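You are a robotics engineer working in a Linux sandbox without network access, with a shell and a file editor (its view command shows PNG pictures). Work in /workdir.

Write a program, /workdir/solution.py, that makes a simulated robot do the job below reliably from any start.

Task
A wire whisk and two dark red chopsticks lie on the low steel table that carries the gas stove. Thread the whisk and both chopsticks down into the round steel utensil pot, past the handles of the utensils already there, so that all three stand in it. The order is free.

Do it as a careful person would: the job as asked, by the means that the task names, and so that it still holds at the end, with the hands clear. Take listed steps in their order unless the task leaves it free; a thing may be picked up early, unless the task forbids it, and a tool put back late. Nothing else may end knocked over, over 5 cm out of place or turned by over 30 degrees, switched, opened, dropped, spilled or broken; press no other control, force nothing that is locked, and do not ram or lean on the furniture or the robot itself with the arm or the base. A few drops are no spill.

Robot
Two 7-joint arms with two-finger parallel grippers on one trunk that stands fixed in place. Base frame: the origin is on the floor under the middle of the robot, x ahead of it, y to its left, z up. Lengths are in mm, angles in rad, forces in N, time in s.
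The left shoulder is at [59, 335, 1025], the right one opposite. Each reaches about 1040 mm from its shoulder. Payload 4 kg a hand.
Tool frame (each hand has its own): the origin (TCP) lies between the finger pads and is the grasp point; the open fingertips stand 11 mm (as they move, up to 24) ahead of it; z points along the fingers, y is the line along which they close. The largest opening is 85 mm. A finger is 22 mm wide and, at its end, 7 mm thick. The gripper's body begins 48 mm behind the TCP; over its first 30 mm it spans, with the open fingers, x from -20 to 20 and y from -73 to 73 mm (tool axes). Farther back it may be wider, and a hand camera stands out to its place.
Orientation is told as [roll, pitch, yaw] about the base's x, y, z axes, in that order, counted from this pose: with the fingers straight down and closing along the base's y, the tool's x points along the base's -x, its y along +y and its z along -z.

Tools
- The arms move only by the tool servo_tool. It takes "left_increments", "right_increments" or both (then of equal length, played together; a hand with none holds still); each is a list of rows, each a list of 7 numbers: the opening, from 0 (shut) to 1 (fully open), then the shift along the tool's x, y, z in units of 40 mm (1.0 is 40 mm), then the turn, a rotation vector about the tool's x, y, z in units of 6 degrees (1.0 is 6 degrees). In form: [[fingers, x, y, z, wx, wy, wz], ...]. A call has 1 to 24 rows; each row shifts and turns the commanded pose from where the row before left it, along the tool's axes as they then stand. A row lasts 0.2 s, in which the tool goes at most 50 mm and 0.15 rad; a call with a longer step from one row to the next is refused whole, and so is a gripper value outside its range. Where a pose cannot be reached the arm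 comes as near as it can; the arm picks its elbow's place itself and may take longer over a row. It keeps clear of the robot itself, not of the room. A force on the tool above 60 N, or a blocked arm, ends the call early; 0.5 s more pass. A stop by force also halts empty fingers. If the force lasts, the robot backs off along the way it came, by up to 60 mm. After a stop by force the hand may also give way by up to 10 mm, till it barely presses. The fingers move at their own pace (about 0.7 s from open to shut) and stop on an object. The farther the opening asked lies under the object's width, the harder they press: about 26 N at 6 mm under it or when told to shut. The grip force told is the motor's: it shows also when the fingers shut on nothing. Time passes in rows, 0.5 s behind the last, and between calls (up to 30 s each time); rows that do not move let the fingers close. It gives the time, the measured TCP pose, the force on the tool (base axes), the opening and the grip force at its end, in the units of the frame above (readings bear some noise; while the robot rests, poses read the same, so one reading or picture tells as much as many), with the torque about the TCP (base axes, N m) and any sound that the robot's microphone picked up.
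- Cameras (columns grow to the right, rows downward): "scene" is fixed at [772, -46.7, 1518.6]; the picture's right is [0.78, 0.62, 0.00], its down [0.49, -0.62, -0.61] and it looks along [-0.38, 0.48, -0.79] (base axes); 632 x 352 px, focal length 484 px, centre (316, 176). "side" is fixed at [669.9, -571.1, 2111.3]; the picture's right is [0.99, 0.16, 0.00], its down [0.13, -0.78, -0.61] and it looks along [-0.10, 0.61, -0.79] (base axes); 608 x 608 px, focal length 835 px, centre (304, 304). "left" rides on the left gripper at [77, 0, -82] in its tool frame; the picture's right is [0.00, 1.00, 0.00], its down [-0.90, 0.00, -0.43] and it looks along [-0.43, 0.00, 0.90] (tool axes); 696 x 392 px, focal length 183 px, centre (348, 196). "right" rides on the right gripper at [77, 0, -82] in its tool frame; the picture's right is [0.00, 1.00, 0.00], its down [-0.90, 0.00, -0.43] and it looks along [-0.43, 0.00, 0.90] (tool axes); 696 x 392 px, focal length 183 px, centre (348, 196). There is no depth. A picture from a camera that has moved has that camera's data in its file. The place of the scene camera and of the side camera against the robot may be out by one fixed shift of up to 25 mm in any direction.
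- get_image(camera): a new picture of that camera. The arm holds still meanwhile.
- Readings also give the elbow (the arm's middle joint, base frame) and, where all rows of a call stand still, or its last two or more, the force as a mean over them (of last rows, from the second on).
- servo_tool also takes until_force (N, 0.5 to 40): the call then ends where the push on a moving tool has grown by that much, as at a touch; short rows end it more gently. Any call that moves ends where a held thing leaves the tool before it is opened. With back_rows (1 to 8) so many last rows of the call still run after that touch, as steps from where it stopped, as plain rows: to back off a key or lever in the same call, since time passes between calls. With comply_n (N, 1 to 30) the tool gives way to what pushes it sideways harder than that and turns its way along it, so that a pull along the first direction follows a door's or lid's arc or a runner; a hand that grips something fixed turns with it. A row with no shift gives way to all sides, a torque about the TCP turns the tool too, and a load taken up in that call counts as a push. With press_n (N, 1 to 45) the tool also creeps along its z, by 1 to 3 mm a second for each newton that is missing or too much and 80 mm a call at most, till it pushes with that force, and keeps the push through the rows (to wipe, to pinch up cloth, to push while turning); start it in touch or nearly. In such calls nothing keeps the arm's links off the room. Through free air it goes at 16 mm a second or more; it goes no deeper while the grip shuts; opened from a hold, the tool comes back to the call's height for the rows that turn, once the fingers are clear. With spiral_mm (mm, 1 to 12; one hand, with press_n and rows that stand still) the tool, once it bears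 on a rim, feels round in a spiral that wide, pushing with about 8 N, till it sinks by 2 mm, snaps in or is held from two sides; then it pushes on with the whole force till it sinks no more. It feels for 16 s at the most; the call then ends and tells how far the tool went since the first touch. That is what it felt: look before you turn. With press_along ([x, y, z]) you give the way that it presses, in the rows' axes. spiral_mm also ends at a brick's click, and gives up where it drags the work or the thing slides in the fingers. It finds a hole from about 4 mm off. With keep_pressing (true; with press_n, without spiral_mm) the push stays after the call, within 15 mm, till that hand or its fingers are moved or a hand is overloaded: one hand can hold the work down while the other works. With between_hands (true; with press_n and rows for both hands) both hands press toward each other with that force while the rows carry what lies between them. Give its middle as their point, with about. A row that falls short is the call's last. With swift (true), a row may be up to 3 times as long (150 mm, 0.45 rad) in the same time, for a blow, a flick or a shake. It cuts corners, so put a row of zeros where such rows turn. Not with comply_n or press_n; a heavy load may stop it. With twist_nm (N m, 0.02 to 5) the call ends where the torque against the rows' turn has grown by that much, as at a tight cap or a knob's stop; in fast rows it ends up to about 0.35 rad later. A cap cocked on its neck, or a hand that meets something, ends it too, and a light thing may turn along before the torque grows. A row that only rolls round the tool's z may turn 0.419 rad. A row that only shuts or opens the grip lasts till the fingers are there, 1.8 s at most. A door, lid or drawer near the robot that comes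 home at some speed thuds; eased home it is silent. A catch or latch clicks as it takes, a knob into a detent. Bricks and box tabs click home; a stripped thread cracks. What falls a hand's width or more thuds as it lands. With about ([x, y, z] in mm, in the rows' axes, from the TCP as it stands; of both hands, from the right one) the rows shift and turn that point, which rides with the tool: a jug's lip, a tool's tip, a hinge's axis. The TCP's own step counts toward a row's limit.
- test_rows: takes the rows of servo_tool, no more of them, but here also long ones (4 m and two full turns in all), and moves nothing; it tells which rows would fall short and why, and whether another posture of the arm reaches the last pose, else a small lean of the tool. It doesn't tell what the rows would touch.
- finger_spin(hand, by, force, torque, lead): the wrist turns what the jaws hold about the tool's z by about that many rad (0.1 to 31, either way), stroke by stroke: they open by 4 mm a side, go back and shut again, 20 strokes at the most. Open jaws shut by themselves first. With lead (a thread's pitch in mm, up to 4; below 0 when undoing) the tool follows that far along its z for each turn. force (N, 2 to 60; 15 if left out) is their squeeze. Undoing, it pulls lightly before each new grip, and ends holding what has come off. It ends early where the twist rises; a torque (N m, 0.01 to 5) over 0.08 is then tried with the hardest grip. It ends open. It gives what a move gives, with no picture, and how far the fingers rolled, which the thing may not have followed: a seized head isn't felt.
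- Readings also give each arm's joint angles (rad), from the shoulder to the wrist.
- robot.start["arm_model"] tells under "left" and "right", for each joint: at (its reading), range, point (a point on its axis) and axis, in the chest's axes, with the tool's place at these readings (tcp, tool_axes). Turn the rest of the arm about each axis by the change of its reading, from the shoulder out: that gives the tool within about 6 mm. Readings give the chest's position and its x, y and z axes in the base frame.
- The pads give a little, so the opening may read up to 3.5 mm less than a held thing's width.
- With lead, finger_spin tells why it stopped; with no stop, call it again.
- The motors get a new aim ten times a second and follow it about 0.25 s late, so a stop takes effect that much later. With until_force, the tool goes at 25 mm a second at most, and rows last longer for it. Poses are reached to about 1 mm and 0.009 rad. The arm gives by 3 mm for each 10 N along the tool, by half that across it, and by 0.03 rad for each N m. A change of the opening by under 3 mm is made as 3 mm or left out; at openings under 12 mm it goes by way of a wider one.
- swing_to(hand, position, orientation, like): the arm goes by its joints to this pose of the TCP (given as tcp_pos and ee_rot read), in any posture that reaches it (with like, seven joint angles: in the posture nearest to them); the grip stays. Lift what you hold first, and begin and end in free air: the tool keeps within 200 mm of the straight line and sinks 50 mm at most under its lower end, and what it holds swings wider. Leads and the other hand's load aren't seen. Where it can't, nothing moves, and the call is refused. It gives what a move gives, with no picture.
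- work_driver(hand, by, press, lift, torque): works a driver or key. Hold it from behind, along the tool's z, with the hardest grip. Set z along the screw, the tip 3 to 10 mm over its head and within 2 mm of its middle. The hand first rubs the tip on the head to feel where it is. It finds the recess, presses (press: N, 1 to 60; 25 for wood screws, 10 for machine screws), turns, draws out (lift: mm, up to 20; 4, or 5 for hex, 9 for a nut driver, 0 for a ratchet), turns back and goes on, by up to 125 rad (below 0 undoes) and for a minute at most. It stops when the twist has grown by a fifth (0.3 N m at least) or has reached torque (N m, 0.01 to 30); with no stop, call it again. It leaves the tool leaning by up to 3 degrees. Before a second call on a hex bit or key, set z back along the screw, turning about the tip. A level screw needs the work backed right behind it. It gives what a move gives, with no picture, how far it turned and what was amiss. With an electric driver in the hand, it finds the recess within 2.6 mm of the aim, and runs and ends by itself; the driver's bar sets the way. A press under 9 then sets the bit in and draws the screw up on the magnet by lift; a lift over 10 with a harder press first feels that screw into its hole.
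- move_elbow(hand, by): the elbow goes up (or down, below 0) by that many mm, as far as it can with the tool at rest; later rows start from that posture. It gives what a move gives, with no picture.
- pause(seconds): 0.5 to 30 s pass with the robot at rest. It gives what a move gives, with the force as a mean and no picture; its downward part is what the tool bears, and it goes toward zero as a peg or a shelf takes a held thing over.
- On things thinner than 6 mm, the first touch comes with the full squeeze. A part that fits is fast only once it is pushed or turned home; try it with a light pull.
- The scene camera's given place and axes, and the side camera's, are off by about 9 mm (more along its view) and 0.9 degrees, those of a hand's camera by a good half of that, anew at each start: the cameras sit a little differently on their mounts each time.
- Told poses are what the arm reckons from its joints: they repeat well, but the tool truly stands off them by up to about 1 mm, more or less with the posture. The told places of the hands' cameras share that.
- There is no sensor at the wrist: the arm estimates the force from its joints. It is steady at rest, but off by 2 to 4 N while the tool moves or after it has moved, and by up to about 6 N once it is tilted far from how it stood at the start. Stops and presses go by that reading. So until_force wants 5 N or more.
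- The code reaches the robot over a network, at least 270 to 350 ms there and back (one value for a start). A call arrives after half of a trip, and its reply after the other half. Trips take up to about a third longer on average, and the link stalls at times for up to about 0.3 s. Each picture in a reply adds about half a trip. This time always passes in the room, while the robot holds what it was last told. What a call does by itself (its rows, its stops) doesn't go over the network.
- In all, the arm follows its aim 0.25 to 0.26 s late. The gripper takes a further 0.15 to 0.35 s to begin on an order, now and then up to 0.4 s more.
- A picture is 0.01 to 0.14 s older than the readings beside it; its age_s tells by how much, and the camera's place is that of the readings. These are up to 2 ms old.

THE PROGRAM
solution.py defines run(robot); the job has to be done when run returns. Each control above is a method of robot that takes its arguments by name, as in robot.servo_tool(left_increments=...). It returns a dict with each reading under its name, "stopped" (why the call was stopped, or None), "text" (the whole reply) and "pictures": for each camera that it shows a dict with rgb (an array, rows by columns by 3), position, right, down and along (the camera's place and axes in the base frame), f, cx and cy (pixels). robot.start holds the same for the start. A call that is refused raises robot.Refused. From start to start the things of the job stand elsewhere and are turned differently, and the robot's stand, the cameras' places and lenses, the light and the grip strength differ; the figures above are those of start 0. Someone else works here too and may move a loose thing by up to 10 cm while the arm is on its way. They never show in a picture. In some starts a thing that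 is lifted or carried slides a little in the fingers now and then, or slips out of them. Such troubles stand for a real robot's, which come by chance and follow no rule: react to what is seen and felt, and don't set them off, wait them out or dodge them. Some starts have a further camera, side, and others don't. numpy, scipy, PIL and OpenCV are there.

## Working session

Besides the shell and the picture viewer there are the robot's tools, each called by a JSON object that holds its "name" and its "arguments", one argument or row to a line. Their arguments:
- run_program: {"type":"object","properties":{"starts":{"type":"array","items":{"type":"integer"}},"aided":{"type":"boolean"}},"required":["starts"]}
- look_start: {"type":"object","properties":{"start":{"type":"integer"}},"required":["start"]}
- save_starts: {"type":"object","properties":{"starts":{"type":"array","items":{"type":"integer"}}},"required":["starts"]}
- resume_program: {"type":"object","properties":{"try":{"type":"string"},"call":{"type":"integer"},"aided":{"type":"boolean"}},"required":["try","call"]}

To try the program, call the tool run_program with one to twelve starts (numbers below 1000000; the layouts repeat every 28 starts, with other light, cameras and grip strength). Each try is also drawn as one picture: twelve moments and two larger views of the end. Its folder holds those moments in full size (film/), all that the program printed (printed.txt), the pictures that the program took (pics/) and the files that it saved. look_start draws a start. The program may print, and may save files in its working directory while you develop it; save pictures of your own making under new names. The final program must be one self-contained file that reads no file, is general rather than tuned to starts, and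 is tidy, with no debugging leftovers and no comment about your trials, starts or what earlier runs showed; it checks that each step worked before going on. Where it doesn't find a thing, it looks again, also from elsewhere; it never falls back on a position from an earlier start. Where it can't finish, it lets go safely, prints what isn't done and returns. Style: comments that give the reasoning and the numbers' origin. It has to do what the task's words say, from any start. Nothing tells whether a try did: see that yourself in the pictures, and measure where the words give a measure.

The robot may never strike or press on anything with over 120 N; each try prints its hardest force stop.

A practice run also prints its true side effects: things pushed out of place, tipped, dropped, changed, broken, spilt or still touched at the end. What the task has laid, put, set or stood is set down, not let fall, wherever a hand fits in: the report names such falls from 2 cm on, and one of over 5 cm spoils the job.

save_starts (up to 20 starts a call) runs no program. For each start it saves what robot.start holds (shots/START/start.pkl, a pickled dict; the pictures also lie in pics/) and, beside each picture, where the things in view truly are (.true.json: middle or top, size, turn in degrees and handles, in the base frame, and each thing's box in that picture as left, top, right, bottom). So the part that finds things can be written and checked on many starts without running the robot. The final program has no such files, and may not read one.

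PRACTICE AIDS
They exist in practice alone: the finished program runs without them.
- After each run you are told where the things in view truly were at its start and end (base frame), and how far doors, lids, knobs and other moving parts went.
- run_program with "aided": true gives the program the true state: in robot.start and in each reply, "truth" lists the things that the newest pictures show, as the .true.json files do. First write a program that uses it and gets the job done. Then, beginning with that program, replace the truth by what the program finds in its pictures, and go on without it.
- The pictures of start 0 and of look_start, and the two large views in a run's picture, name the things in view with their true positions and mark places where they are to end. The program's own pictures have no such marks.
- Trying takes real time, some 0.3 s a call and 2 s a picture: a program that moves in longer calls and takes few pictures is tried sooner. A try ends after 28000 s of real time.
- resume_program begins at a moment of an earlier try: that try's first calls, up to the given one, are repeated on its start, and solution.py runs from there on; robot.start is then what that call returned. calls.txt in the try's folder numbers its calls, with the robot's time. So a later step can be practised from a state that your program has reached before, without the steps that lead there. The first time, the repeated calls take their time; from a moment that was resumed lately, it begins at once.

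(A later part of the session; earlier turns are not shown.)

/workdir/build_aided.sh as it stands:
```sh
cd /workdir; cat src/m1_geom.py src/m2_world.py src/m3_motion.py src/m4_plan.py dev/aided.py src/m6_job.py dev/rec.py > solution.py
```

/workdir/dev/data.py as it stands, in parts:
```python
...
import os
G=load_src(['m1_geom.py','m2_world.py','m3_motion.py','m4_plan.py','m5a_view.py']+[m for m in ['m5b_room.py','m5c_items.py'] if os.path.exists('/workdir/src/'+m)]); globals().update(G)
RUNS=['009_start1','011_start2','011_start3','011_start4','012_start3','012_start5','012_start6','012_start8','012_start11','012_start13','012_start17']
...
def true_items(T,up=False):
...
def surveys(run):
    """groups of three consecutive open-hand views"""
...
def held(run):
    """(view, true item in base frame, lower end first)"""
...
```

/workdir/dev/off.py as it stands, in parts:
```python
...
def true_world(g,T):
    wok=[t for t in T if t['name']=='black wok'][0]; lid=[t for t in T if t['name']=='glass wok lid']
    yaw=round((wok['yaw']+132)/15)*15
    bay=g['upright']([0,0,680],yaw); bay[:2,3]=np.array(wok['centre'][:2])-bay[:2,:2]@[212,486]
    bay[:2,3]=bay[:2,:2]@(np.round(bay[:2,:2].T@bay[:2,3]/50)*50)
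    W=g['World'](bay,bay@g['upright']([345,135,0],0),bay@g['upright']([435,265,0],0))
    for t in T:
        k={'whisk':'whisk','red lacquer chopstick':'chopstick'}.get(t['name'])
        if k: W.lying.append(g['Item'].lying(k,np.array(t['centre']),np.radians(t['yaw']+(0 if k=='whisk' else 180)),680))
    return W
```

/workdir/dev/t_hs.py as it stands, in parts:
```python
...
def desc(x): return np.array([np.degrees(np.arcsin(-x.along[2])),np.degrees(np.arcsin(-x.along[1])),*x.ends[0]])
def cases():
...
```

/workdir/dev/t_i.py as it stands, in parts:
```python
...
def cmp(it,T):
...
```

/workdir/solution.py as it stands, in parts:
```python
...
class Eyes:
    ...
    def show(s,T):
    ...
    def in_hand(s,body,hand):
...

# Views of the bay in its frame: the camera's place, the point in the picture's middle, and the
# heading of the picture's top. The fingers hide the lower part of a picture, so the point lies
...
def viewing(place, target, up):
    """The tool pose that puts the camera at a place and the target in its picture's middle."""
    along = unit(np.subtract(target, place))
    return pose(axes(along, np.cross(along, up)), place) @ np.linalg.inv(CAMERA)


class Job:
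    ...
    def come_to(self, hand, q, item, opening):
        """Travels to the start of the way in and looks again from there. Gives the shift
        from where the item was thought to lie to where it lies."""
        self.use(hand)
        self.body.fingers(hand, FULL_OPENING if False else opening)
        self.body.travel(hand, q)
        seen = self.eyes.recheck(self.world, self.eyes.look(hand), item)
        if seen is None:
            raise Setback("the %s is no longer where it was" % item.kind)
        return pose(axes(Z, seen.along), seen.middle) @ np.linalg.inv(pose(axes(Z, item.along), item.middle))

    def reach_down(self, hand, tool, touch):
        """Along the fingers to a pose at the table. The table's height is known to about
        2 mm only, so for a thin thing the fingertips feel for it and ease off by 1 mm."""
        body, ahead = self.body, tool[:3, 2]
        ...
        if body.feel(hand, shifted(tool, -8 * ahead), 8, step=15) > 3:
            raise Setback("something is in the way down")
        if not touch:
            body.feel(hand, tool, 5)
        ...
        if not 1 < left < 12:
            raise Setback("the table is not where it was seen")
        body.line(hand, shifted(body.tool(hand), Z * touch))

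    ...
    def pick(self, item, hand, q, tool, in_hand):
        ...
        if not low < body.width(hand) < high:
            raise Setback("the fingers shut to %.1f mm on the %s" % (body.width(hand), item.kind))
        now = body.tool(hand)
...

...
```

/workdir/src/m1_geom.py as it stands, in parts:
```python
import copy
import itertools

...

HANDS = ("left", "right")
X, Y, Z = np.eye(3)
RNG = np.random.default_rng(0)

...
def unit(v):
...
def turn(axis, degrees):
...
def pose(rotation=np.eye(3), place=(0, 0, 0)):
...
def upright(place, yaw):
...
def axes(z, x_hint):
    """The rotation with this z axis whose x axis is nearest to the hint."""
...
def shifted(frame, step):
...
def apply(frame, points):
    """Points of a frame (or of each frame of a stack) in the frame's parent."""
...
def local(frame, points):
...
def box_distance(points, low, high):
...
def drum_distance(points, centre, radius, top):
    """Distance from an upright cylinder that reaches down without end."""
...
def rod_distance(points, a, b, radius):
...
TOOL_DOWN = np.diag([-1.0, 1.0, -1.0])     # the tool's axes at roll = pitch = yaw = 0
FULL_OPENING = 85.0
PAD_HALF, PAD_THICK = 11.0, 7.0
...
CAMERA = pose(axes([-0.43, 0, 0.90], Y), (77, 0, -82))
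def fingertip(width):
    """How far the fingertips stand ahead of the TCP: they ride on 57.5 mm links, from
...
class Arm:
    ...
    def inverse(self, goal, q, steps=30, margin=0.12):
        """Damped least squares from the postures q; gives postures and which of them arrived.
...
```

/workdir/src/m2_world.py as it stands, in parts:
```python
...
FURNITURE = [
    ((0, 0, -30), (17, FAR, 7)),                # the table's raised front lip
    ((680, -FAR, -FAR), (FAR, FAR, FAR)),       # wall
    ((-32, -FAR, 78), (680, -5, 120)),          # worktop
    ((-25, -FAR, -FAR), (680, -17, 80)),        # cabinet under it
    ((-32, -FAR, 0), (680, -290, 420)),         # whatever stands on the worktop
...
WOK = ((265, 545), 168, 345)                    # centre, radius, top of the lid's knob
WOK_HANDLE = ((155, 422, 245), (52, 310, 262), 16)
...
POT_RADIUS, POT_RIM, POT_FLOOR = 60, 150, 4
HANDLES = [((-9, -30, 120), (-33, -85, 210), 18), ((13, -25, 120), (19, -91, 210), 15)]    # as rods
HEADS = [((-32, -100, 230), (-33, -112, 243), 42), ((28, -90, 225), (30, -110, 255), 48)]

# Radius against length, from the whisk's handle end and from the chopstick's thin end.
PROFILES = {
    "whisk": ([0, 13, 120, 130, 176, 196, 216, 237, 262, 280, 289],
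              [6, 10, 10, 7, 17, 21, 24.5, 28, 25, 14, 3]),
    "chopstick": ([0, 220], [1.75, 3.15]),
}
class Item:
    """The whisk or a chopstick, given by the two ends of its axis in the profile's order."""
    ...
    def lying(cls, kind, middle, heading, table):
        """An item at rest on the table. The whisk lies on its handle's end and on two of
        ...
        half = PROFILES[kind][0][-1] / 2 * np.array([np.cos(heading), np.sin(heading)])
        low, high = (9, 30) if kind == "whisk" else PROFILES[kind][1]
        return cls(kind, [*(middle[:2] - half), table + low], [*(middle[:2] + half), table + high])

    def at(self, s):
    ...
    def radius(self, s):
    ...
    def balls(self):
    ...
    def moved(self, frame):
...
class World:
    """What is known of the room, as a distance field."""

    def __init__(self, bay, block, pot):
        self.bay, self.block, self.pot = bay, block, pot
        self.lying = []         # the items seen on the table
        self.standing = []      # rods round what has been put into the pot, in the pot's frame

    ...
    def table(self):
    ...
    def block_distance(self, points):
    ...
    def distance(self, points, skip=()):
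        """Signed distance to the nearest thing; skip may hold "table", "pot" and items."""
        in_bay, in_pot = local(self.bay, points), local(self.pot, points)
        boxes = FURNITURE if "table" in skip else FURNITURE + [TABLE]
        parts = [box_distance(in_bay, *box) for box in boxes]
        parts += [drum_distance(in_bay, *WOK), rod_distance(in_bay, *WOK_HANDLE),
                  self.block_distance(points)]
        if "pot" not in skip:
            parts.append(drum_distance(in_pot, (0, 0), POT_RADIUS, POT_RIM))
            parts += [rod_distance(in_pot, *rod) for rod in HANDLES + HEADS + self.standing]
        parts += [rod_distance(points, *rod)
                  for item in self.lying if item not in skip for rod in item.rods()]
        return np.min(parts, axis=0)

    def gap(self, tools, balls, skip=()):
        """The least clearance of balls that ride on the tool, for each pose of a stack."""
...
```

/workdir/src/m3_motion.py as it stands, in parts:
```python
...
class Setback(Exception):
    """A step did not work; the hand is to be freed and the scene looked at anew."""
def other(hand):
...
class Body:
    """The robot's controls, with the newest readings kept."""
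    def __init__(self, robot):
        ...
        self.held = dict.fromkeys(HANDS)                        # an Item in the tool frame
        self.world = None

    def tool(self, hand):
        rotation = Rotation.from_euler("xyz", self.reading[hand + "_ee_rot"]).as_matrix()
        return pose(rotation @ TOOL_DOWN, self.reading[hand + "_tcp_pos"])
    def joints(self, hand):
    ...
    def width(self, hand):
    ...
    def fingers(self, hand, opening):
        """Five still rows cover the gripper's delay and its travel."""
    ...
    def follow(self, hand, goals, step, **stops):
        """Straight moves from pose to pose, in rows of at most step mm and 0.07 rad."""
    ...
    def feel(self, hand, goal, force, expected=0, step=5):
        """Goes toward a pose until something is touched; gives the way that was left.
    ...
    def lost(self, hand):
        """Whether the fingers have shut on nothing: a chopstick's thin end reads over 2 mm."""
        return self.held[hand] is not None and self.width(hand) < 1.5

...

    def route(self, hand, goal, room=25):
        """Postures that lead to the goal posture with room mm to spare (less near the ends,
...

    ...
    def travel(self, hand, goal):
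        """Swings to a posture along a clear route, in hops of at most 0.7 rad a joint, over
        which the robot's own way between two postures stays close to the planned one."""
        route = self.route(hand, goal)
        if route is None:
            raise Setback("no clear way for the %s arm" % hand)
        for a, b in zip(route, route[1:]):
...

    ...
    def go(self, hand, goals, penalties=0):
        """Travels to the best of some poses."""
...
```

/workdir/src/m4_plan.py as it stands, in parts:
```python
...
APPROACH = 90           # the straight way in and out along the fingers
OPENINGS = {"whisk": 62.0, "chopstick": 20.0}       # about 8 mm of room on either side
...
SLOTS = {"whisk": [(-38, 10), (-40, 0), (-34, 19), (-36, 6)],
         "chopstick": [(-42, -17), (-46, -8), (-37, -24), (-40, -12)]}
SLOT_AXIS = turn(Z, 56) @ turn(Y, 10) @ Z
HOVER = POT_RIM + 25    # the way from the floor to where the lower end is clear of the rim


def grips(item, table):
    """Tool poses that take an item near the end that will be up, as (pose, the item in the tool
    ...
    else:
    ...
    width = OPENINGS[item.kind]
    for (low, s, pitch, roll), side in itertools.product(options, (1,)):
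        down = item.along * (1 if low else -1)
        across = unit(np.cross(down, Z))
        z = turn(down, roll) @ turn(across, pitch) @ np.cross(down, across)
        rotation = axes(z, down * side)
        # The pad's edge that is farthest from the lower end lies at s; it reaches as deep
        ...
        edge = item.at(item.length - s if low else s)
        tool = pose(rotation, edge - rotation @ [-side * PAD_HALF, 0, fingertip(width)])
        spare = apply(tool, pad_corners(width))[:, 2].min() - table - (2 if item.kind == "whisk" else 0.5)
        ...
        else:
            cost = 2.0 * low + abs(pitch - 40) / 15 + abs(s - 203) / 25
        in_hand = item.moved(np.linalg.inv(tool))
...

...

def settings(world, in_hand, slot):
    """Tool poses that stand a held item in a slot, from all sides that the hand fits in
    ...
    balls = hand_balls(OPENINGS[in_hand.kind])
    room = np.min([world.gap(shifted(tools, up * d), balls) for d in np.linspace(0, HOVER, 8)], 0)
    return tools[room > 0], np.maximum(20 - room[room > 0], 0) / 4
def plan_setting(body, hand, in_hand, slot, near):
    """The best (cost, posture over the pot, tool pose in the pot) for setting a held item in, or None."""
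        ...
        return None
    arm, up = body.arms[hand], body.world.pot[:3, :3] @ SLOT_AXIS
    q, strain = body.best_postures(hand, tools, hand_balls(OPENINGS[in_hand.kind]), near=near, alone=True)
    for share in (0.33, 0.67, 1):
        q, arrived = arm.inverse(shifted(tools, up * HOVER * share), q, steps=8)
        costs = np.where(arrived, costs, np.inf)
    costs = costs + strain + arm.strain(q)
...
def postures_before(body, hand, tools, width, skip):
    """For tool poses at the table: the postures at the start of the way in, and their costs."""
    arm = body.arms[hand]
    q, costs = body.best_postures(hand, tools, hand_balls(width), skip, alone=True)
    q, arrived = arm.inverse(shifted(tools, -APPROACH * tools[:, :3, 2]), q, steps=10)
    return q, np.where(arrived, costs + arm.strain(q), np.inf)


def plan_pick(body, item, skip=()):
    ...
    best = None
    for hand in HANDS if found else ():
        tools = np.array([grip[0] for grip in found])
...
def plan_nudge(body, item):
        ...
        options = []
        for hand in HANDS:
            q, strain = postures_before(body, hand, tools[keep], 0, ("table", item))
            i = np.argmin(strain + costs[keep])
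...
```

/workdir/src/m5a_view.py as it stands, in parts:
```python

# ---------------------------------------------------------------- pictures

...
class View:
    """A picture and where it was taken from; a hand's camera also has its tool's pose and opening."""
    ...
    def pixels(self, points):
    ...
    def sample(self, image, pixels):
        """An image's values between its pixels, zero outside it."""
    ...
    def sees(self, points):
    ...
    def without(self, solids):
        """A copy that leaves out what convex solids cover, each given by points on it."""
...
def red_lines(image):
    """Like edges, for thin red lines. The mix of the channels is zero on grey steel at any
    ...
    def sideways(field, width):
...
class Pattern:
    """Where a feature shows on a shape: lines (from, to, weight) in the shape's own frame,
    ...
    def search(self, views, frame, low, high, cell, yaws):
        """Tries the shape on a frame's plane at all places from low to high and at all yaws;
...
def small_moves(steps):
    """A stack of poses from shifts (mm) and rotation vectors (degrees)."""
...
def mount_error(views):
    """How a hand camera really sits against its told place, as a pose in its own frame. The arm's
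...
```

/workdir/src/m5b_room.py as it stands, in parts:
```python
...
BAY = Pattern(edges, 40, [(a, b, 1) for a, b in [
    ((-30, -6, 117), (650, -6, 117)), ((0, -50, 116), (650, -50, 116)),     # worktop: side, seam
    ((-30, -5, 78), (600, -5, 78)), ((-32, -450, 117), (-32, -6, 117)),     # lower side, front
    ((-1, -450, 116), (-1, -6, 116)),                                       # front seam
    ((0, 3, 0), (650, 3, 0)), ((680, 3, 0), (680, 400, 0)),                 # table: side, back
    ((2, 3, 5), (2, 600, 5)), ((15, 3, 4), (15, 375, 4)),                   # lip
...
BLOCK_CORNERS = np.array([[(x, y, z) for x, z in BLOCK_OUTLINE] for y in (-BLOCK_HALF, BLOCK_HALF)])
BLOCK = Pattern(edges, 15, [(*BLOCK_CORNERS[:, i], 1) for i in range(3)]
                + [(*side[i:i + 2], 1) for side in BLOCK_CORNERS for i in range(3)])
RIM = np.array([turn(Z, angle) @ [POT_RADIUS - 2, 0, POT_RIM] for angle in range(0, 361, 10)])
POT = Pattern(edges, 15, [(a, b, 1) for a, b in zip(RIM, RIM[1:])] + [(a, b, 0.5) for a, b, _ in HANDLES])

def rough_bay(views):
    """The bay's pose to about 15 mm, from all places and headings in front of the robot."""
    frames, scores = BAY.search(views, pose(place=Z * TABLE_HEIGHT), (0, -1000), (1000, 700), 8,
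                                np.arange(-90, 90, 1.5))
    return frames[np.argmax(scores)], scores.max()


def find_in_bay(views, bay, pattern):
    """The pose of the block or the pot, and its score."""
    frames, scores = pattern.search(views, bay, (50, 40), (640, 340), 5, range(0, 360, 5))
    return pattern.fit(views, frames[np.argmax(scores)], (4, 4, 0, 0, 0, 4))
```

```bash
cd /workdir && cp -r src src_old && python - <<'EOF'
def edit(p,*pairs):
    s=open(p).read()
    for a,b in pairs:
        assert s.count(a)==1,(p,a,s.count(a))
        s=s.replace(a,b)
    open(p,'w').write(s)
edit('src/m2_world.py',
("# Radius against length, from the whisk's handle end and from the chopstick's thin end.\n",
 "# Radius against length, for the whisk from its handle's end. A chopstick tapers a little, but\n# the fingers read 6 mm at either end, so its ends are not told apart.\n"),
('([0, 220], [1.75, 3.15])','([0, 220], [3, 3])'),
('low, high = (9, 30) if kind == "whisk" else PROFILES[kind][1]','low, high = (9, 30) if kind == "whisk" else (3, 3)'),
('''    def __init__(self, bay, block, pot):
        self.bay, self.block, self.pot = bay, block, pot
''','''    def __init__(self, bay):
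        self.bay, self.block, self.pot = bay, None, None
        self.doubt = 30         # how far the shapes may be off; they count as that much larger
'''),
('''        in_bay, in_pot = local(self.bay, points), local(self.pot, points)
''','''        in_bay = local(self.bay, points)
'''),
('''        parts += [drum_distance(in_bay, *WOK), rod_distance(in_bay, *WOK_HANDLE),
                  self.block_distance(points)]
        if "pot" not in skip:
            parts.append(drum_distance(in_pot, (0, 0), POT_RADIUS, POT_RIM))
''','''        parts += [drum_distance(in_bay, *WOK), rod_distance(in_bay, *WOK_HANDLE)]
        if self.pot is None:
            parts.append(box_distance(in_bay, *FILLED_BAY))
        else:
            in_pot = local(self.pot, points)
            parts += [self.block_distance(points), drum_distance(in_pot, (0, 0), POT_RADIUS, POT_RIM)]
'''),
('skip may hold "table", "pot" and items.','skip may hold "table" and items.'),
('        return np.min(parts, axis=0)\n','        return np.min(parts, axis=0) - self.doubt\n'),
('WOK = (','FILLED_BAY = ((0, 0, 0), (680, 380, 300))       # stands for the block and the pot till they are found\nWOK = ('),
)
edit('src/m3_motion.py',
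('''        self.world = None

    def tool''','''        self.world = None
        self.failed = []        # tool poses at the table that led to a setback

    def tool'''),
('the fingers have shut on nothing: a chopstick\'s thin end reads over 2 mm."""','the fingers have shut on nothing: a chopstick reads 6 mm."""'),
('self.width(hand) < 1.5','self.width(hand) < 2'),
('def route(self, hand, goal, room=25):','def route(self, hand, goal, room):'),
('''        route = self.route(hand, goal)
        if route is None:
            raise''','''        for room in (25, 14):
            route = self.route(hand, goal, room)
            if route is not None:
                break
        else:
            raise'''),
)
edit('src/m4_plan.py',
('''SLOT_AXIS = turn(Z, 56) @ turn(Y, 10) @ Z
HOVER = POT_RIM + 25    # the way from the floor to where the lower end is clear of the rim
''','''SLOT_AXIS = turn(Z, 56) @ turn(Y, 10) @ Z
# A held item's lower end is known to about 10 mm only, so it passes the rim at these points,
# some 30 mm from the wall and the handles, and goes over to its slot inside the pot.
ENTRIES = {"whisk": (-10, 20), "chopstick": (-22, 2)}
'''),
('''    for (low, s, pitch, roll), side in itertools.product(options, (1,)):
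''','''    for low, s, pitch, roll in options:
'''),
('axes(z, down * side)','axes(z, down)'),
('[-side * PAD_HALF, 0,','[-PAD_HALF, 0,'),
('cost = 2.0 * low + abs(pitch - 40)','cost = abs(pitch - 40)'),
('''def settings(world, in_hand, slot):''','''def descent(world, kind, slot):
    """The lower end's way from over the rim into a slot, as shifts from its last place."""
    foot = np.array([*slot, POT_FLOOR])
    way = [(*ENTRIES[kind], POT_RIM + 30), (*ENTRIES[kind], POT_RIM - 20)]
    way += [foot + SLOT_AXIS * height for height in (115, 75, 45, 20, 0)]
    return (way - foot) @ world.pot[:3, :3].T


def settings(world, in_hand, slot):'''),
('world.gap(shifted(tools, up * d), balls) for d in np.linspace(0, HOVER, 8)], 0)','world.gap(shifted(tools, step), balls) for step in descent(world, in_hand.kind, slot)], 0)'),
('''    arm, up = body.arms[hand], body.world.pot[:3, :3] @ SLOT_AXIS
''','''    arm = body.arms[hand]
'''),
('''    for share in (0.33, 0.67, 1):
        q, arrived = arm.inverse(shifted(tools, up * HOVER * share), q, steps=8)
''','''    for step in descent(body.world, in_hand.kind, slot)[[4, 2, 0]]:
        q, arrived = arm.inverse(shifted(tools, step), q, steps=8)
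'''),
('''    q, arrived = arm.inverse(shifted(tools, -APPROACH * tools[:, :3, 2]), q, steps=10)
''','''    q, arrived = arm.inverse(shifted(tools, -APPROACH * tools[:, :3, 2]), q, steps=10)
    for failed in body.failed:      # within 8 mm and about 8 degrees it would be the same try again
        costs += 4 * (abs((tools - failed) * [60, 60, 60, 1]).max((1, 2)) < 8)
'''),
('for hand in HANDS if found else ():','for hand in body.hands if found else ():'),
('''        for hand in HANDS:
            q, strain''','''        for hand in body.hands:
            q, strain'''),
)
edit('src/m3_motion.py',
('''        self.failed = []''','''        self.hands = []         # those that reach the bay
        self.failed = []'''))
edit('src/m5b_room.py',
('''def rough_bay(views):
    """The bay's pose to about 15 mm, from all places and headings in front of the robot."""
''','''def rough_bay(views):
    """The bay's pose to about 30 mm, from all places and headings in front of the robot, or None."""
'''),
('    return frames[np.argmax(scores)], scores.max()\n','    return frames[np.argmax(scores)] if scores.max() > 0.17 else None\n'),
('''    frames, scores = pattern.search(views, bay, (50, 40), (640, 340), 5, range(0, 360, 5))
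    return pattern.fit(views, frames[np.argmax(scores)], (4, 4, 0, 0, 0, 4))
''','''    frames, _ = pattern.search(views, bay, (50, 40), (640, 340), 5, range(0, 360, 5))
    return pattern.fit(views, frames[np.argmax(pattern.score(views, frames, 2))], (4, 4, 0, 0, 0, 4))


def place_furniture(world, views):
    """Puts the bay, the block and the pot where the views show them; tells whether they do.
    A right fit scores 0.3 to 0.5."""
    frames, scores = BAY.search(views, world.bay, (-48, -48), (48, 48), 4, np.arange(-3, 3.1, 0.5))
    bay, score = BAY.fit(views, frames[np.argmax(scores)], (3, 3, 4, 0, 0, 0.4))
    (block, block_score), (pot, pot_score) = (find_in_bay(views, bay, shape) for shape in (BLOCK, POT))
    if min(score, block_score, pot_score) < 0.22:
        return False
    world.bay, world.block, world.pot = bay, block, pot
    return True
'''))
EOF
cat > src/m5c_items.py <<'EOF'


# ---------------------------------------------------------------- finding the items

MODELS = {kind: Item.lying(kind, np.zeros(2), 0, 0) for kind in PROFILES}      # in a frame on the table


def lengthwise(item, stations, share, beside, weight):
    """Lines along an item, at a share of its radius plus some mm to the side (along y)."""
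    points = item.at(stations) + np.outer(item.radius(stations) * share + beside, Y)
    return [(a, b, weight) for a, b in zip(points, points[1:])]


def chopstick_lines(offsets):
    """Lines that run along a chopstick and go no farther."""
    return [line for stations, weight in (([1, 219], 1), ([-11, -1], -1), ([221, 231], -1))
            for beside in offsets for line in lengthwise(MODELS["chopstick"], stations, 0, beside, weight)]


def whisk_lines():
    """The whisk is filled with edges that run along it, its handle's gleams and its wires,
    and has bare table round it. Its two ends and the ferrule give edges across."""
    item, handle, wires = MODELS["whisk"], [16, 116], [140, 176, 216, 237, 262, 280]
    lines = [(item.at(s) - Y * item.radius(s), item.at(s) + Y * item.radius(s), 2) for s in (13, 120, 129, 284)]
    for side in (-1, 1):
        lines += lengthwise(item, handle, side * 0.9, 0, 1) + lengthwise(item, handle, side * 0.3, 0, 0.5)
        lines += lengthwise(item, wires, side * 0.9, 0, 1) + lengthwise(item, wires, side * 0.4, 0, 0.5)
        lines += lengthwise(item, handle, side, side * 12, -0.7) + lengthwise(item, wires, side, side * 7, -1)
        lines += lengthwise(item, [-12, 8], 0, side * 7, -1) + lengthwise(item, [292, 310], 0, side * 10, -1)
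    return lines


LYING = {"whisk": Pattern(edges, 8, whisk_lines()), "chopstick": Pattern(red_lines, 4, chopstick_lines([0]))}
CHOPSTICK_SIDES = Pattern(edges, 4, chopstick_lines([-2.7, 2.7]))
# Bare table scores up to 0.15 with either pattern, the whisk 0.24 or more, a chopstick 0.32.
LEAST_SCORE = {"whisk": 0.185, "chopstick": 0.22}


def box_points(low, high):
    return np.stack(np.meshgrid(*np.linspace(low, high, 12).T), -1).reshape(-1, 3)


def ball_points(balls):
    return np.concatenate([balls[:, :3] + way * balls[:, 3:] for way in np.r_[np.eye(3), -np.eye(3)]])


def furniture_solids(world):
    """What borders on the bay's bare table, and the slit at its side."""
    window = (-100, -250, 0), (700, 600, 200)
    boxes = [np.clip(box, *window) for box in FURNITURE if box[0][2] < 200] + [((0, -20, 0), (680, 5, 0))]
    return [apply(world.bay, box_points(*box)) for box in boxes]


def bay_solids(world):
    """The block, the pot, and the space over the pot that things standing in it may take."""
    in_pot = [np.r_[RIM, RIM * [1, 1, 0]], np.r_[RIM, RIM * [1.7, 1.7, 2]]]
    in_pot += [ball_points(np.array([(*a, radius), (*b, radius)])) for a, b, radius in HANDLES + HEADS]
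    return [apply(world.block, BLOCK_CORNERS.reshape(-1, 3))] + [apply(world.pot, solid) for solid in in_pot]


def find_lying(world, views):
    """The chopsticks and the whisk that lie in the bay. What is found is blanked out, so that it
    is not found twice; for the whisk, which is mere edges, so is all furniture."""
    def find(kind, cell, yaws):
        frames, scores = LYING[kind].search(views, world.bay, (0, 5), (620, 375), cell, yaws)
        return LYING[kind].fit(views, frames[np.argmax(scores)], (5, 2, 0, 0, 0, 1.5))

    items, views = [], [view.without(bay_solids(world)) for view in views]
    for _ in range(WANTED.count("chopstick")):
        frame, score = find("chopstick", 3, np.arange(0, 180, 1.5))
        if score < LEAST_SCORE["chopstick"]:
            break
        # The red fades toward the thin end; the sides' edges tell the ends better.
        frame, _ = CHOPSTICK_SIDES.fit(views, frame, (8, 0.5, 0, 0, 0, 0.2), (1, 0.6))
        items.append(MODELS["chopstick"].moved(frame))
        views = [view.without([ball_points(items[-1].balls() + [0, 0, 0, 1])]) for view in views]
    views = [view.without(furniture_solids(world)) for view in views]
    frame, score = find("whisk", 4, np.arange(0, 360, 4))
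    return items + [MODELS["whisk"].moved(frame)] * int(score >= LEAST_SCORE["whisk"])


def lying_shift(world, view, item):
    """The small move from where an item was found to where a close view shows it, or None if
    it no longer lies there. One view tells the place along the item less well than the
    survey did, so that is only checked."""
    view = view.without(bay_solids(world))
    share = view.sees(item.at(np.linspace(0, item.length, 20))).mean()
    if share < 0.25:
        return pose()
    found = pose(axes(Z, item.along), [*item.middle[:2], world.table])
    pattern, spread = LYING[item.kind], (5, 4, 0, 0, 0, 2.5) if item.kind == "whisk" else (0, 3, 0, 0, 0, 1.5)
    seen, score = pattern.fit([view], found, spread)
    slid = local(found, seen[:3, 3])[0]
    seen = seen @ pose(place=-slid * X)
    if item.kind == "chopstick":
        slides = np.arange(-100, 101, 5)
        scores = pattern.score([view], seen @ small_moves(np.outer(slides, np.eye(6)[0])))
        slid = slides[np.argmax(scores - abs(slides) / 2000)]
    shift = seen @ np.linalg.inv(found)
    strayed = np.linalg.norm(apply(shift, item.ends) - item.ends, axis=1).max()
    return shift if score > LEAST_SCORE[item.kind] * share and abs(slid) < 14 and strayed < 18 else None


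# ---------------------------------------------------------------- seeing what the hand holds
# A held item runs from the fingers up the middle of the hand camera's picture.

def facing(view, item, s):
    """A frame on an item's axis with x along it and z toward the camera."""
    across = unit(np.cross(view.pose[:3, 3] - item.at(s), item.along))
    return pose(axes(np.cross(item.along, across), item.along), item.at(s))


def held_whisk(view, item):
    """The whisk as it shows near where it is thought to be, and the fit's score. The handle's
    outline gives its distance and direction, the start of the wires its place along itself."""
    frame, spread = facing(view, item, 200), np.array([6, 1.5, 4, 0, 5, 5])
    own, stations = item.moved(np.linalg.inv(frame)), np.arange(90, 20, -2)
    first = stations[(view.pixels(item.at(stations))[:, 1] > 15).sum() - 1]     # still in the picture
    lines = []
    for side in (-1, 1):
        for outside, weight in ((0, 1), (2, -0.8)):
            lines += lengthwise(own, [first, 112], 0, side * (10.2 + outside), weight)
            lines.append((own.at(128) + Y * side * (6.3 + outside), own.at(165) + Y * side * (10.6 + outside), weight / 2))
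        lines += [(*(own.at(part) + [0, side * y, 4]), weight)
                  for y in (1.2, 3.5) for part, weight in (([127, 134], 1), ([119, 126], -1))]
    pattern = Pattern(sharp_steps, 2, lines)
    # Gleams give false fits close to the right one, so the fit starts from several good guesses.
    guesses = RNG.normal(size=(6000, 6)) * (spread > 0)
    frames, unlikely = frame @ small_moves(guesses * spread), 0.004 * (guesses ** 2).sum(1)
    starts = np.argsort(unlikely - pattern.score([view], frames, 1.5))[:6]
    fits = [pattern.fit([view], frames[i], spread / 4, (1, 0.6)) for i in starts]
    seen, score = fits[np.argmax([score for _, score in fits] - unlikely[starts])]
    return own.moved(seen), score


def red_share(view, item, stations):
    """How clearly these stations of an item show as a red line: 0.7 if they do, else about 0."""
    support, seen = view.support(red_lines, item.at(stations), item.along, 1)
    return support.sum() / max(seen.sum(), 1)


def held_chopstick(view, item):
    """Like held_whisk. The red line tells how the stick points sideways. How far it has swivelled
    between the pads shows only if that brings its tip into the picture; else it is left as it was."""
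    grip = (apply(view.tool, Z * fingertip(6)) - item.ends[0]) @ item.along
    frame = facing(view, item, grip)
    own = item.moved(np.linalg.inv(frame))
    frame, score = Pattern(red_lines, 3, [(-95 * X, -30 * X, 1)]).fit([view], frame, (0, 0.7, 0, 0, 0, 4), (4, 2, 1))
    near, far = view.pixels(apply(frame, [-30 * X, -95 * X]))
    rows = np.arange(int(near[1]), 2, -1)
    line = np.c_[near[0] + (far[0] - near[0]) * (rows - near[1]) / (far[1] - near[1]), rows]
    end = rows[np.argmax(np.cumsum(-view.sample(red_lines(view.log), line)[:, 0] - 0.25))]
    swivels = frame @ small_moves(np.outer(np.arange(-40, 50, 0.5), -np.eye(6)[4]))
    tips = view.pixels(apply(swivels, own.ends[:1]))[:, 0, 1]
    if end > 8 or view.pixels(apply(frame, own.ends[0]))[1] > end:
        frame = swivels[np.argmin(abs(tips - end))]
    return own.moved(frame), score


def hidden_by_pot(view, item):
    """Whether the lower part of a held item is out of sight, as it is behind the pot's wall.
    A whisk in sight scores over 0.2, a hidden one 0.15 at most."""
    if item.kind == "whisk":
        return held_whisk(view, item)[1] < 0.2
    return red_share(view, item, np.arange(0, 110, 3)) < 0.3
EOF
python - <<'EOF'
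p='/workdir/src/m1_geom.py'; s=open(p).read()
s=s.replace('HANDS = ("left", "right")\n','HANDS = ("left", "right")\nWANTED = ["whisk", "chopstick", "chopstick"]\n'); open(p,'w').write(s)
EOF
cat > src/m6_job.py <<'EOF'


# ---------------------------------------------------------------- the job

# Views of the bay in its frame: the camera's place, the point in the picture's middle, and the
# heading of the picture's top. The fingers hide the lower part of a picture, so the point lies
# at the near edge of what is wanted. The turns between them also show how the camera is mounted.
HIGH_VIEWS = [((-20, 130, 470), (150, 150, 0), 10),
              ((300, 200, 500), (330, 240, 0), 20),
              ((200, 300, 500), (250, 330, 0), -50)]
POT_VIEW = ((340, 230, 430), (330, 240, 0), 20)
TABLE_VIEWS = [((200, 240, 380), (200, 290, 0), -90),
               ((150, 190, 330), (70, 190, 0), 0),
               ((190, 80, 330), (190, 40, 0), 90)]
CORNER_VIEWS = [((-60, 80, 300), (20, 100, 0), 20),
                ((-40, 260, 380), (30, 250, 0), -20),
                ((400, 60, 400), (400, 60, 0), 10),
                ((380, 220, 480), (400, 260, 0), 0)]


def viewing(place, target, up):
    """The tool pose that puts the camera at a place and the target in its picture's middle."""
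    along = unit(np.subtract(target, place))
    return pose(axes(along, np.cross(along, up)), place) @ np.linalg.inv(CAMERA)


class Job:
    def __init__(self, robot):
        self.robot, self.body = robot, Body(robot)
        self.world = None
        self.mounts = dict.fromkeys(HANDS, pose())      # each hand camera against its told place
        self.busy = None        # the hand that is out over the table
        self.done = []          # the kinds of what stands in the pot

    # ------------------------------------------------------------ looking

    def look(self, hand):
        view = View(self.robot.get_image(camera=hand)["pictures"][hand], self.body.tool(hand), self.body.width(hand))
        view.pose = view.told @ self.mounts[hand]
        return view

    def rise(self, hand):
        """Straight up from the start, where a hand may hang right beside the wok's handle,
        till the fingers are 500 mm over the table or the wrist nears the hood."""
        body = self.body
        tool, wrist = body.tool(hand), np.array([(0, 0, z, 50) for z in (-230, -270, -310)])
        tools = shifted(np.tile(tool, (12, 1, 1)), np.outer(np.linspace(0, self.world.table + 500 - tool[2, 3], 12), Z))
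        q, arrived = body.arms[hand].inverse(tools, np.tile(body.joints(hand), (12, 1)))
        gaps = body.gap(hand, q, wrist, alone=True)
        clear = np.cumprod(arrived & (gaps >= min(gaps[0], 10))).sum()
        if clear > 1 and tools[-1, 2, 3] > tool[2, 3]:
            body.line(hand, tools[clear - 1], until_force=15)

    def park(self, hand):
        """Up before its own shoulder and off to the side, out of the other arm's way."""
        shoulder = self.body.arms[hand].shoulder
        side = np.sign(shoulder[1])
        options = list(itertools.product((20, 35, 50, 70, 90), (380, 450), (170, 60)))
        try:
            self.body.go(hand, [pose(turn(Z, 180 + side * heading) @ TOOL_DOWN,
                                     shoulder + turn(Z, side * heading) @ [reach, 0, height])
                                for heading, reach, height in options],
                         [abs(heading - 35) / 40 - height / 100 for heading, _, height in options])
        except Setback as setback:
            print("The %s arm stays where it is: %s." % (hand, setback))

    def use(self, hand):
        if self.busy == other(hand):
            self.park(self.busy)
        self.busy = hand

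    def tour(self, hand, stops):
        """Pictures from about these places, as far as the arm gets to them; it may stay back
        toward its shoulder and turn the picture."""
        self.use(hand)
        self.body.fingers(hand, FULL_OPENING)
        views, shoulder = [], local(self.world.bay, self.body.arms[hand].shoulder)
        options = list(itertools.product((0, -15, 15, -35, 35), (0, 45, 100, 170)))
        for place, target, heading in stops:
            back = unit((shoulder - place) * [1, 1, 0]) + 0.4 * Z
            try:
                self.body.go(hand, [self.world.bay @ viewing(place + back * off, target, turn(Z, heading + twist) @ X)
                                    for twist, off in options], [abs(twist) / 20 + off / 35 for twist, off in options])
                views.append(self.look(hand))
            except Setback:
                continue
        return views

    def find_bay(self):
        """From the pictures of the start; failing that, from new ones with the hands a little higher."""
        body, pictures = self.body, self.robot.start["pictures"]
        for _ in range(3):
            bay = rough_bay([View(picture, width=body.width(camera) if camera in HANDS else None)
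                             for camera, picture in pictures.items()])
            if bay is not None:
                return bay
            for hand in HANDS:
                body.line(hand, shifted(body.tool(hand), 50 * Z), until_force=10)
            pictures = {camera: self.robot.get_image(camera=camera)["pictures"][camera] for camera in pictures}
        raise Setback("the table beside the stove was not found")

    def find_room(self):
        """Each hand in turn looks at the bay, first from above all that may stand in it. Its
        views tell how its camera is mounted, and then place the furniture to about 2 mm."""
        body = self.body
        world = self.world = body.world = World(self.find_bay())
        middle = apply(world.bay, (300, 200, 300))
        order = sorted(HANDS, key=lambda hand: np.linalg.norm(body.arms[hand].shoulder - middle))
        for hand in order:
            self.rise(hand)
        self.busy, exact = order[1], []
        for hand in order + order[:1]:      # the nearer hand has a second go if its first gave too little
            if hand in body.hands:
                continue
            views = self.tour(hand, HIGH_VIEWS)
            if world.pot is None:
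                if not views or not place_furniture(world, views):
                    continue
                world.doubt = 12
            views += self.tour(hand, [POT_VIEW] + TABLE_VIEWS)
            if len(views) < 4:
                continue
            self.mounts[hand] = mount_error(views)
            for view in views:
                view.pose = view.told @ self.mounts[hand]
            if place_furniture(world, exact + views):
                world.doubt, exact = 0, exact + views
                body.hands.append(hand)
        if not body.hands:
            raise Setback("the utensil pot was not found")

    def missing(self, lying=()):
        """The kinds of what neither stands in the pot nor is among these lying items."""
        return list((collections.Counter(WANTED) - collections.Counter(self.done + [item.kind for item in lying])).elements())

    def survey(self):
        """Finds what lies on the table; where something is unaccounted for, it also looks into
        the corners, and then with the other hand."""
        world, views = self.world, []
        hands = sorted(self.body.hands, key=lambda hand: hand != self.busy)
        for hand, stops in [(hand, stops) for hand in hands for stops in (TABLE_VIEWS, CORNER_VIEWS)]:
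            views += self.tour(hand, stops)
            if len(views) > 1:
                world.lying = find_lying(world, views)
                if not self.missing(world.lying):
                    break

    # ------------------------------------------------------------ at the table

    def come_to(self, hand, q, item, opening):
        """Travels to the start of the way in and looks again from there, since somebody may
        have moved the item. Gives the shift from where it was thought to lie to where it lies."""
        self.use(hand)
        self.body.fingers(hand, opening)
        self.body.travel(hand, q)
        shift = lying_shift(self.world, self.look(hand), item)
        if shift is None:
            raise Setback("the %s is no longer where it was" % item.kind)
        return shift

    def reach_down(self, hand, tool, ease):
        """Along the fingers to a pose at the table. The table's height is known to about 2 mm
        only, so for a thin thing the fingertips feel for it and then ease off by some mm."""
        body, ahead = self.body, tool[:3, 2]
        body.line(hand, shifted(tool, -APPROACH * ahead))
        if body.feel(hand, shifted(tool, -8 * ahead), 8, step=15) > 3:
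            raise Setback("something is in the way down")
        if not ease:
            body.feel(hand, tool, 5)
            return
        left = body.feel(hand, shifted(tool, 7 * ahead), 5, expected=10, step=2)
        if not 1 < left < 12:
            raise Setback("the table is not where it was seen")
        body.line(hand, shifted(body.tool(hand), Z * ease))

    def back_out(self, hand, tool):
        """Back along the fingers to the start of the way in to a pose; tells whether it was stopped."""
        now = self.body.tool(hand)
        left = APPROACH + (now[:3, 3] - tool[:3, 3]) @ now[:3, 2]
        return self.body.line(hand, shifted(now, -left * now[:3, 2]), step=15)

    def nudge(self, item, hand, q, tool, push):
        """Pushes an item away from what keeps the hand from it; the next survey shows the outcome."""
        shift = self.come_to(hand, q, item, 0.0)
        try:
            self.reach_down(hand, shift @ tool, 1.3 if item.kind == "chopstick" else 0)
            self.body.feel(hand, shifted(self.body.tool(hand), shift[:3, :3] @ push), 8, step=4)
        finally:
            self.back_out(hand, shifted(shift @ tool, push))

    def pick(self, item, hand, q, tool, in_hand):
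        """Takes an item and lifts it; gives the tool's pose at the grip."""
        body, opening = self.body, OPENINGS[item.kind]
        tool = self.come_to(hand, q, item, opening) @ tool
        try:
            self.reach_down(hand, tool, 0.8 if item.kind == "chopstick" else 0)
            body.fingers(hand, 0.0)
            low, high = (30, 58) if item.kind == "whisk" else (4, 8)
            if not low < body.width(hand) < high:
                raise Setback("the fingers shut to %.1f mm on the %s" % (body.width(hand), item.kind))
        except Setback:
            body.fingers(hand, opening)
            self.back_out(hand, tool)
            raise
        gripped = body.tool(hand)
        body.held[hand] = in_hand.moved(np.linalg.inv(gripped) @ tool)
        self.world.lying.remove(item)
        self.back_out(hand, tool)
        return gripped

    def lay_back(self, hand, q, gripped):
        """Lays the held item down where it was taken. If it has swivelled, its end meets the table
        first, and the repeated pushes turn it flat again."""
        body = self.body
        body.travel(hand, q)
        body.line(hand, shifted(gripped, -APPROACH * gripped[:3, 2]))
        body.feel(hand, gripped, 8, expected=3)
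        self.let_go(hand)
        self.back_out(hand, gripped)

    def let_go(self, hand):
        item, self.body.held[hand] = self.body.held[hand], None
        self.body.fingers(hand, OPENINGS[item.kind])

    # ------------------------------------------------------------ at the pot

    def measure(self, hand):
        """Looks at how the hand holds its item, which may slide and swivel between the pads;
        tells how far its lower end has strayed."""
        body, before = self.body, self.body.held[hand]
        if body.lost(hand):
            raise Setback("the %s slipped out of the fingers" % before.kind)
        view = self.look(hand)
        fit, least = (held_whisk, 0.17) if before.kind == "whisk" else (held_chopstick, 0.35)
        seen, score = fit(view, before.moved(view.tool))
        if score > least:
            body.held[hand] = seen.moved(np.linalg.inv(view.tool))
        return np.linalg.norm(body.held[hand].ends[0] - before.ends[0])

    def hover(self, hand, slot):
        """Brings the held item over the pot's mouth; gives the tool pose that stands it in the slot,
        or None if the hand does not get there."""
        body = self.body
        for _ in range(3):
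            plan = plan_setting(body, hand, body.held[hand], slot, body.joints(hand))
            if plan is None:
                return None
            body.travel(hand, plan[1])
            before = body.held[hand]
            strayed = self.measure(hand)
            if strayed < 20:
                break
        # What is left is made up for by a shift, for which the plan has room.
        return shifted(plan[2], apply(plan[2], before.ends[0]) - apply(plan[2], body.held[hand].ends[0]))

    def lower(self, hand, tool, way):
        """Feels the held item down a way of shifts from a pose, and on for the floor, in case
        the item has slid up. Gives the height of the first touch over that pose."""
        body, up = self.body, self.world.pot[:3, :3] @ SLOT_AXIS
        body.line(hand, shifted(tool, way[0]))
        if all(body.feel(hand, shifted(tool, step), 5) < 3 for step in way[1:3]):
            body.feel(hand, shifted(tool, -25 * up), 5, expected=33)
        return (body.tool(hand)[:3, 3] - tool[:3, 3]) @ up

    def set_in(self, hand):
        """Stands the held item on the pot's floor and lets go. Where a handle blocks the way,
        it comes out again and tries the next slot."""
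        body, world = self.body, self.world
        kind, up, touches = body.held[hand].kind, world.pot[:3, :3] @ SLOT_AXIS, []
        self.measure(hand)
        for slot in SLOTS[kind]:
            tool = self.hover(hand, slot)
            if tool is None:
                continue
            way = descent(world, kind, slot)
            height = self.lower(hand, tool, way)
            # Two touches at one height are the floor too: the item has slid down in the fingers.
            on_floor = height < 12 or height < 35 and any(abs(height - touch) < 3 for touch in touches)
            touches.append(height)
            view = self.look(hand)
            if on_floor and not body.lost(hand) and hidden_by_pot(view, body.held[hand].moved(view.tool)):
                break
            body.follow(hand, [shifted(tool, step) for step in way[2::-1] if step @ up > height], 15)
            self.measure(hand)
        else:
            raise Setback("the %s found no way down to the pot's floor" % kind)
        body.line(hand, shifted(body.tool(hand), up))
        self.let_go(hand)
        now = body.tool(hand)
        body.line(hand, shifted(now, -60 * now[:3, 2]), step=10)
        world.standing.append(STANDING[kind])
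        self.look(hand)
        self.done.append(kind)

    # ------------------------------------------------------------ the whole job

    def transfer(self, item, hand, q, tool, in_hand):
        gripped = self.pick(item, hand, q, tool, in_hand)
        try:
            self.set_in(hand)
        except Setback:
            if self.body.lost(hand):
                self.body.held[hand] = None
            else:
                self.lay_back(hand, q, gripped)
            raise

    def next_step(self):
        """The whisk goes first, while the gap in the pot is still wide. Gives (action, item, plan) or None."""
        for kind in PROFILES:
            for action, planner in ((self.transfer, plan_pick), (self.nudge, plan_nudge)):
                for item in self.world.lying:
                    plan = item.kind == kind and planner(self.body, item)
                    if plan:
                        return action, item, plan
        return None

    def work(self):
        """Every round begins with a new survey, so that whatever was moved, missed or has slipped
        out is taken from where it now lies."""
        self.find_room()
        idle = 0
        for _ in range(20):
            self.survey()
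            self.done = [kind for kind in PROFILES for _ in range(min(
                self.done.count(kind), WANTED.count(kind) - [item.kind for item in self.world.lying].count(kind)))]
            step = self.next_step()
            if step is None:
                idle += 1
                if idle == 2 or not self.missing():
                    break
                continue
            action, item, plan = step
            try:
                action(item, *plan)
            except Setback as setback:
                print("Looking again: %s." % setback)
                self.body.failed.append(plan[2])
                if any(self.body.held.values()):
                    raise
        self.park(self.busy)


def run(robot):
    job = Job(robot)
    try:
        job.work()
    except (Setback, robot.Refused) as trouble:
        print("Stopped: %s." % trouble)
    missing = job.missing()
    print("Not in the pot: %s." % ", ".join(missing) if missing else "All three stand in the pot.")
EOF
python - <<'EOF'
p='/workdir/src/m1_geom.py'; s=open(p).read()
s=s.replace('import copy\n','import collections\nimport copy\n'); open(p,'w').write(s)
p='/workdir/src/m4_plan.py'; s=open(p).read()
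s=s.replace('''"chopstick": (-22, 2)}
''','''"chopstick": (-22, 2)}
# Rods round where an item's upper part comes to rest after it is let go.
STANDING = {"whisk": ((20, 45, 200), (38, 55, 255), 35), "chopstick": ((-22, 45, 150), (-8, 62, 200), 15)}
'''); open(p,'w').write(s)
EOF
cat > dev/rec.py <<'EOF'


import pickle, time, traceback
class Rec:
    def __init__(s,r):
        s.r=r; s.start=r.start; s.Refused=r.Refused; s.log=[('start',{},r.start)]
    def __getattr__(s,name):
        f=getattr(s.r,name)
        def call(**kw):
            rep=f(**kw); s.log.append((name,kw,rep))
            if name!='get_image':
                h=kw.get('hand') or ('left' if 'left_increments' in kw else 'right')
                if rep.get('stopped') and 'as much as was asked' not in rep['stopped']:
                    print('  #%d'%(len(s.log)-1),name[:5],h[0],'t%.0f'%rep['t'],np.round(rep[h+'_tcp_pos'],1).tolist(),'F',np.round(rep[h+'_force']).astype(int).tolist(),'w',rep[h+'_width'],kw.get('until_force',''),(rep.get('stopped') or '')[:90])
            return rep
        return call
JOB=[]
def _n(): return '#%d'%(len(JOB[0].robot.log)-1)
def _it(x): return '%s%s'%(x.kind[:2],local(JOB[0].world.bay,x.ends)[:,:2].round().astype(int).tolist())
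def _held(x): return 'p%.1f y%.1f tip%s'%(np.degrees(np.arcsin(-x.along[2])),np.degrees(np.arcsin(-x.along[1])),x.ends[0].round().astype(int).tolist())
def _fr(f): return '(%.1f %.1f %.1f|%.1f)'%(*f[:3,3],np.degrees(np.arctan2(f[1,0],f[0,0])))
def _wrap(name,show,cls=None,before=False):
    f=getattr(cls,name) if cls else globals()[name]
    def g(*a,**k):
        if before: print(_n(),name,show(None,*a))
        r=f(*a,**k)
        if not before: print(_n(),name,show(r,*a))
        return r
    setattr(cls,name,g) if cls else globals().__setitem__(name,g)
_init=Job.__init__
def _i(s,r): _init(s,r); JOB[:]=[s]
Job.__init__=_i
_wrap('place_furniture',lambda r,w,v:'%s n%d '%(r,len(v))+(' '.join([_fr(w.bay),_fr(np.linalg.inv(w.bay)@w.block),_fr(np.linalg.inv(w.bay)@w.pot)]) if r else ''))
_wrap('find_lying',lambda r,w,v:'n%d '%len(v)+' '.join(map(_it,r)))
_wrap('lying_shift',lambda r,w,v,it:None if r is None else (np.cross(it.along,apply(r,it.ends)-it.ends)[:,2]).round(1).tolist())
for _k in ('held_whisk','held_chopstick'):
    _wrap(_k,lambda r,v,it:'%s -> %s %.2f w%.1f'%(_held(it.moved(np.linalg.inv(v.tool))),_held(r[0].moved(np.linalg.inv(v.tool))),r[1],JOB[0].body.width(JOB[0].busy)))
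_wrap('lower',lambda r,*a:'%.1f'%r,Job)
_wrap('hidden_by_pot',lambda r,*a:r)
for _k in ('pick','nudge'): _wrap(_k,lambda r,s,it,h,*a:_it(it)+' '+h,Job,True)
_wrap('lay_back',lambda *a:'',Job,True)
_run=run
def run(robot):
    import sys
    out=sys.stdout; sys.stdout=open('trace.txt','w',buffering=1)
    r=Rec(robot)
    try: _run(r)
    except Exception: print(traceback.format_exc())
    finally:
        pickle.dump(r.log,open('log.pkl','wb'))
        print('calls',len(r.log),'t',[x[2]['t'] for x in r.log if 't' in x[2]][-1],'cpu %.0f'%time.process_time())
        sys.stdout=out
EOF
cat > build.sh <<'EOF'
cd /workdir; cat src/m1_geom.py src/m2_world.py src/m3_motion.py src/m4_plan.py src/m5a_view.py src/m5b_room.py src/m5c_items.py src/m6_job.py > solution.py
[ "$1" = dev ] && cat dev/rec.py >> solution.py
python -c "import ast;ast.parse(open('/workdir/solution.py').read())"; wc -l solution.py
EOF
sh build.sh dev
```

```text
1538 solution.py
```

```bash
cd /workdir/dev && python - <<'EOF'
s=open('off.py').read()
s=s.replace("W=g['World'](bay,bay@g['upright']([345,135,0],0),bay@g['upright']([435,265,0],0))","W=g['World'](bay); W.block=bay@g['upright']([345,135,0],0); W.pot=bay@g['upright']([435,265,0],0); W.doubt=0")
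open('off.py','w').write(s)
s=open('data.py').read()
s=s.replace("['m5b_room.py','m5c_items.py']","['m5b_room.py','m5c_items.py','m6_job.py']")
open('data.py','w').write(s)
EOF
cat > t_all.py <<'EOF'
from data import *
import t_hs, t_k3
from t_i import cmp
what=sys.argv[1]
if 'h' in what:
    rng=np.random.default_rng(0); o=[]
    for run,i,v,t,w,inpot in t_hs.cases():
        T=t.moved(v.tool)
        if inpot: o.append('IN %.2f'%red_share(v,T,np.arange(0,110,3))); continue
        F=facing(v,T,189); g=T.moved(F@small_moves(np.array([[0,0,0,0,rng.normal()*3,rng.normal()*3]]))[0]@np.linalg.inv(F))
        it,sc=held_chopstick(v,g); iv=np.linalg.inv(v.tool)
        o.append('p%.0f %.0f>%.0f y%.1f %.2f r%.2f'%(t_hs.desc(t)[0],t_hs.desc(g.moved(iv))[0],t_hs.desc(it.moved(iv))[0],t_hs.desc(it.moved(iv))[1]-t_hs.desc(t)[1],sc,red_share(v,it,np.arange(0,110,3))))
    print(' | '.join(o))
if 'p' in what:
    rng=np.random.default_rng(0); o=[]
    for run,i,t,same,v,S in t_k3.CASES:
        W=world(run); r=[]
        for d,a in (((2,2,0),.7),((3,-2,0),-1.5),((25,0,0),0),((-25,0,0),0),((0,25,0),0),((50,4,0),2)):
            F=pose(axes(Z,t.along),t.middle); g=t.moved(F@upright(d,a)@np.linalg.inv(F))
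            sh=lying_shift(W,v,g); r.append('-' if sh is None else '%.0f'%abs(np.cross(t.along,g.moved(sh).ends-t.ends)[:,2]).max())
        o.append(t.kind[0]+' '+','.join(r))
    print(' | '.join(o))
if 's' in what:
    for run in RUNS[1:]:
        W=world(run)
        for S in surveys(run)[1:]:
            t0=time.time(); T=true_items(sum([v.truth for v in S],[])); I=find_lying(W,S)
            print(run[4:],S[0].i,''.join(sorted(t.kind[0] for t in T)),' | '.join(it.kind[0]+' '+cmp(it,T) for it in I).replace('  ',' '),'' if len(I)==len(T) else 'COUNT',flush=True)
EOF
python t_all.py s > /tmp/a1 & python t_all.py hp; wait; cat /tmp/a1
```

```text
Traceback (most recent call last):
  File "/workdir/dev/t_all.py", line 2, in <module>
    import t_hs, t_k3
  File "/workdir/dev/t_hs.py", line 4, in <module>
    k,x=a.split('='); PAR[k]=float(x)
    ^^^
ValueError: not enough values to unpack (expected 2, got 1)
Traceback (most recent call last):
  File "/workdir/dev/t_all.py", line 2, in <module>
    import t_hs, t_k3
  File "/workdir/dev/t_hs.py", line 4, in <module>
    k,x=a.split('='); PAR[k]=float(x)
    ^^^
ValueError: not enough values to unpack (expected 2, got 1)
```

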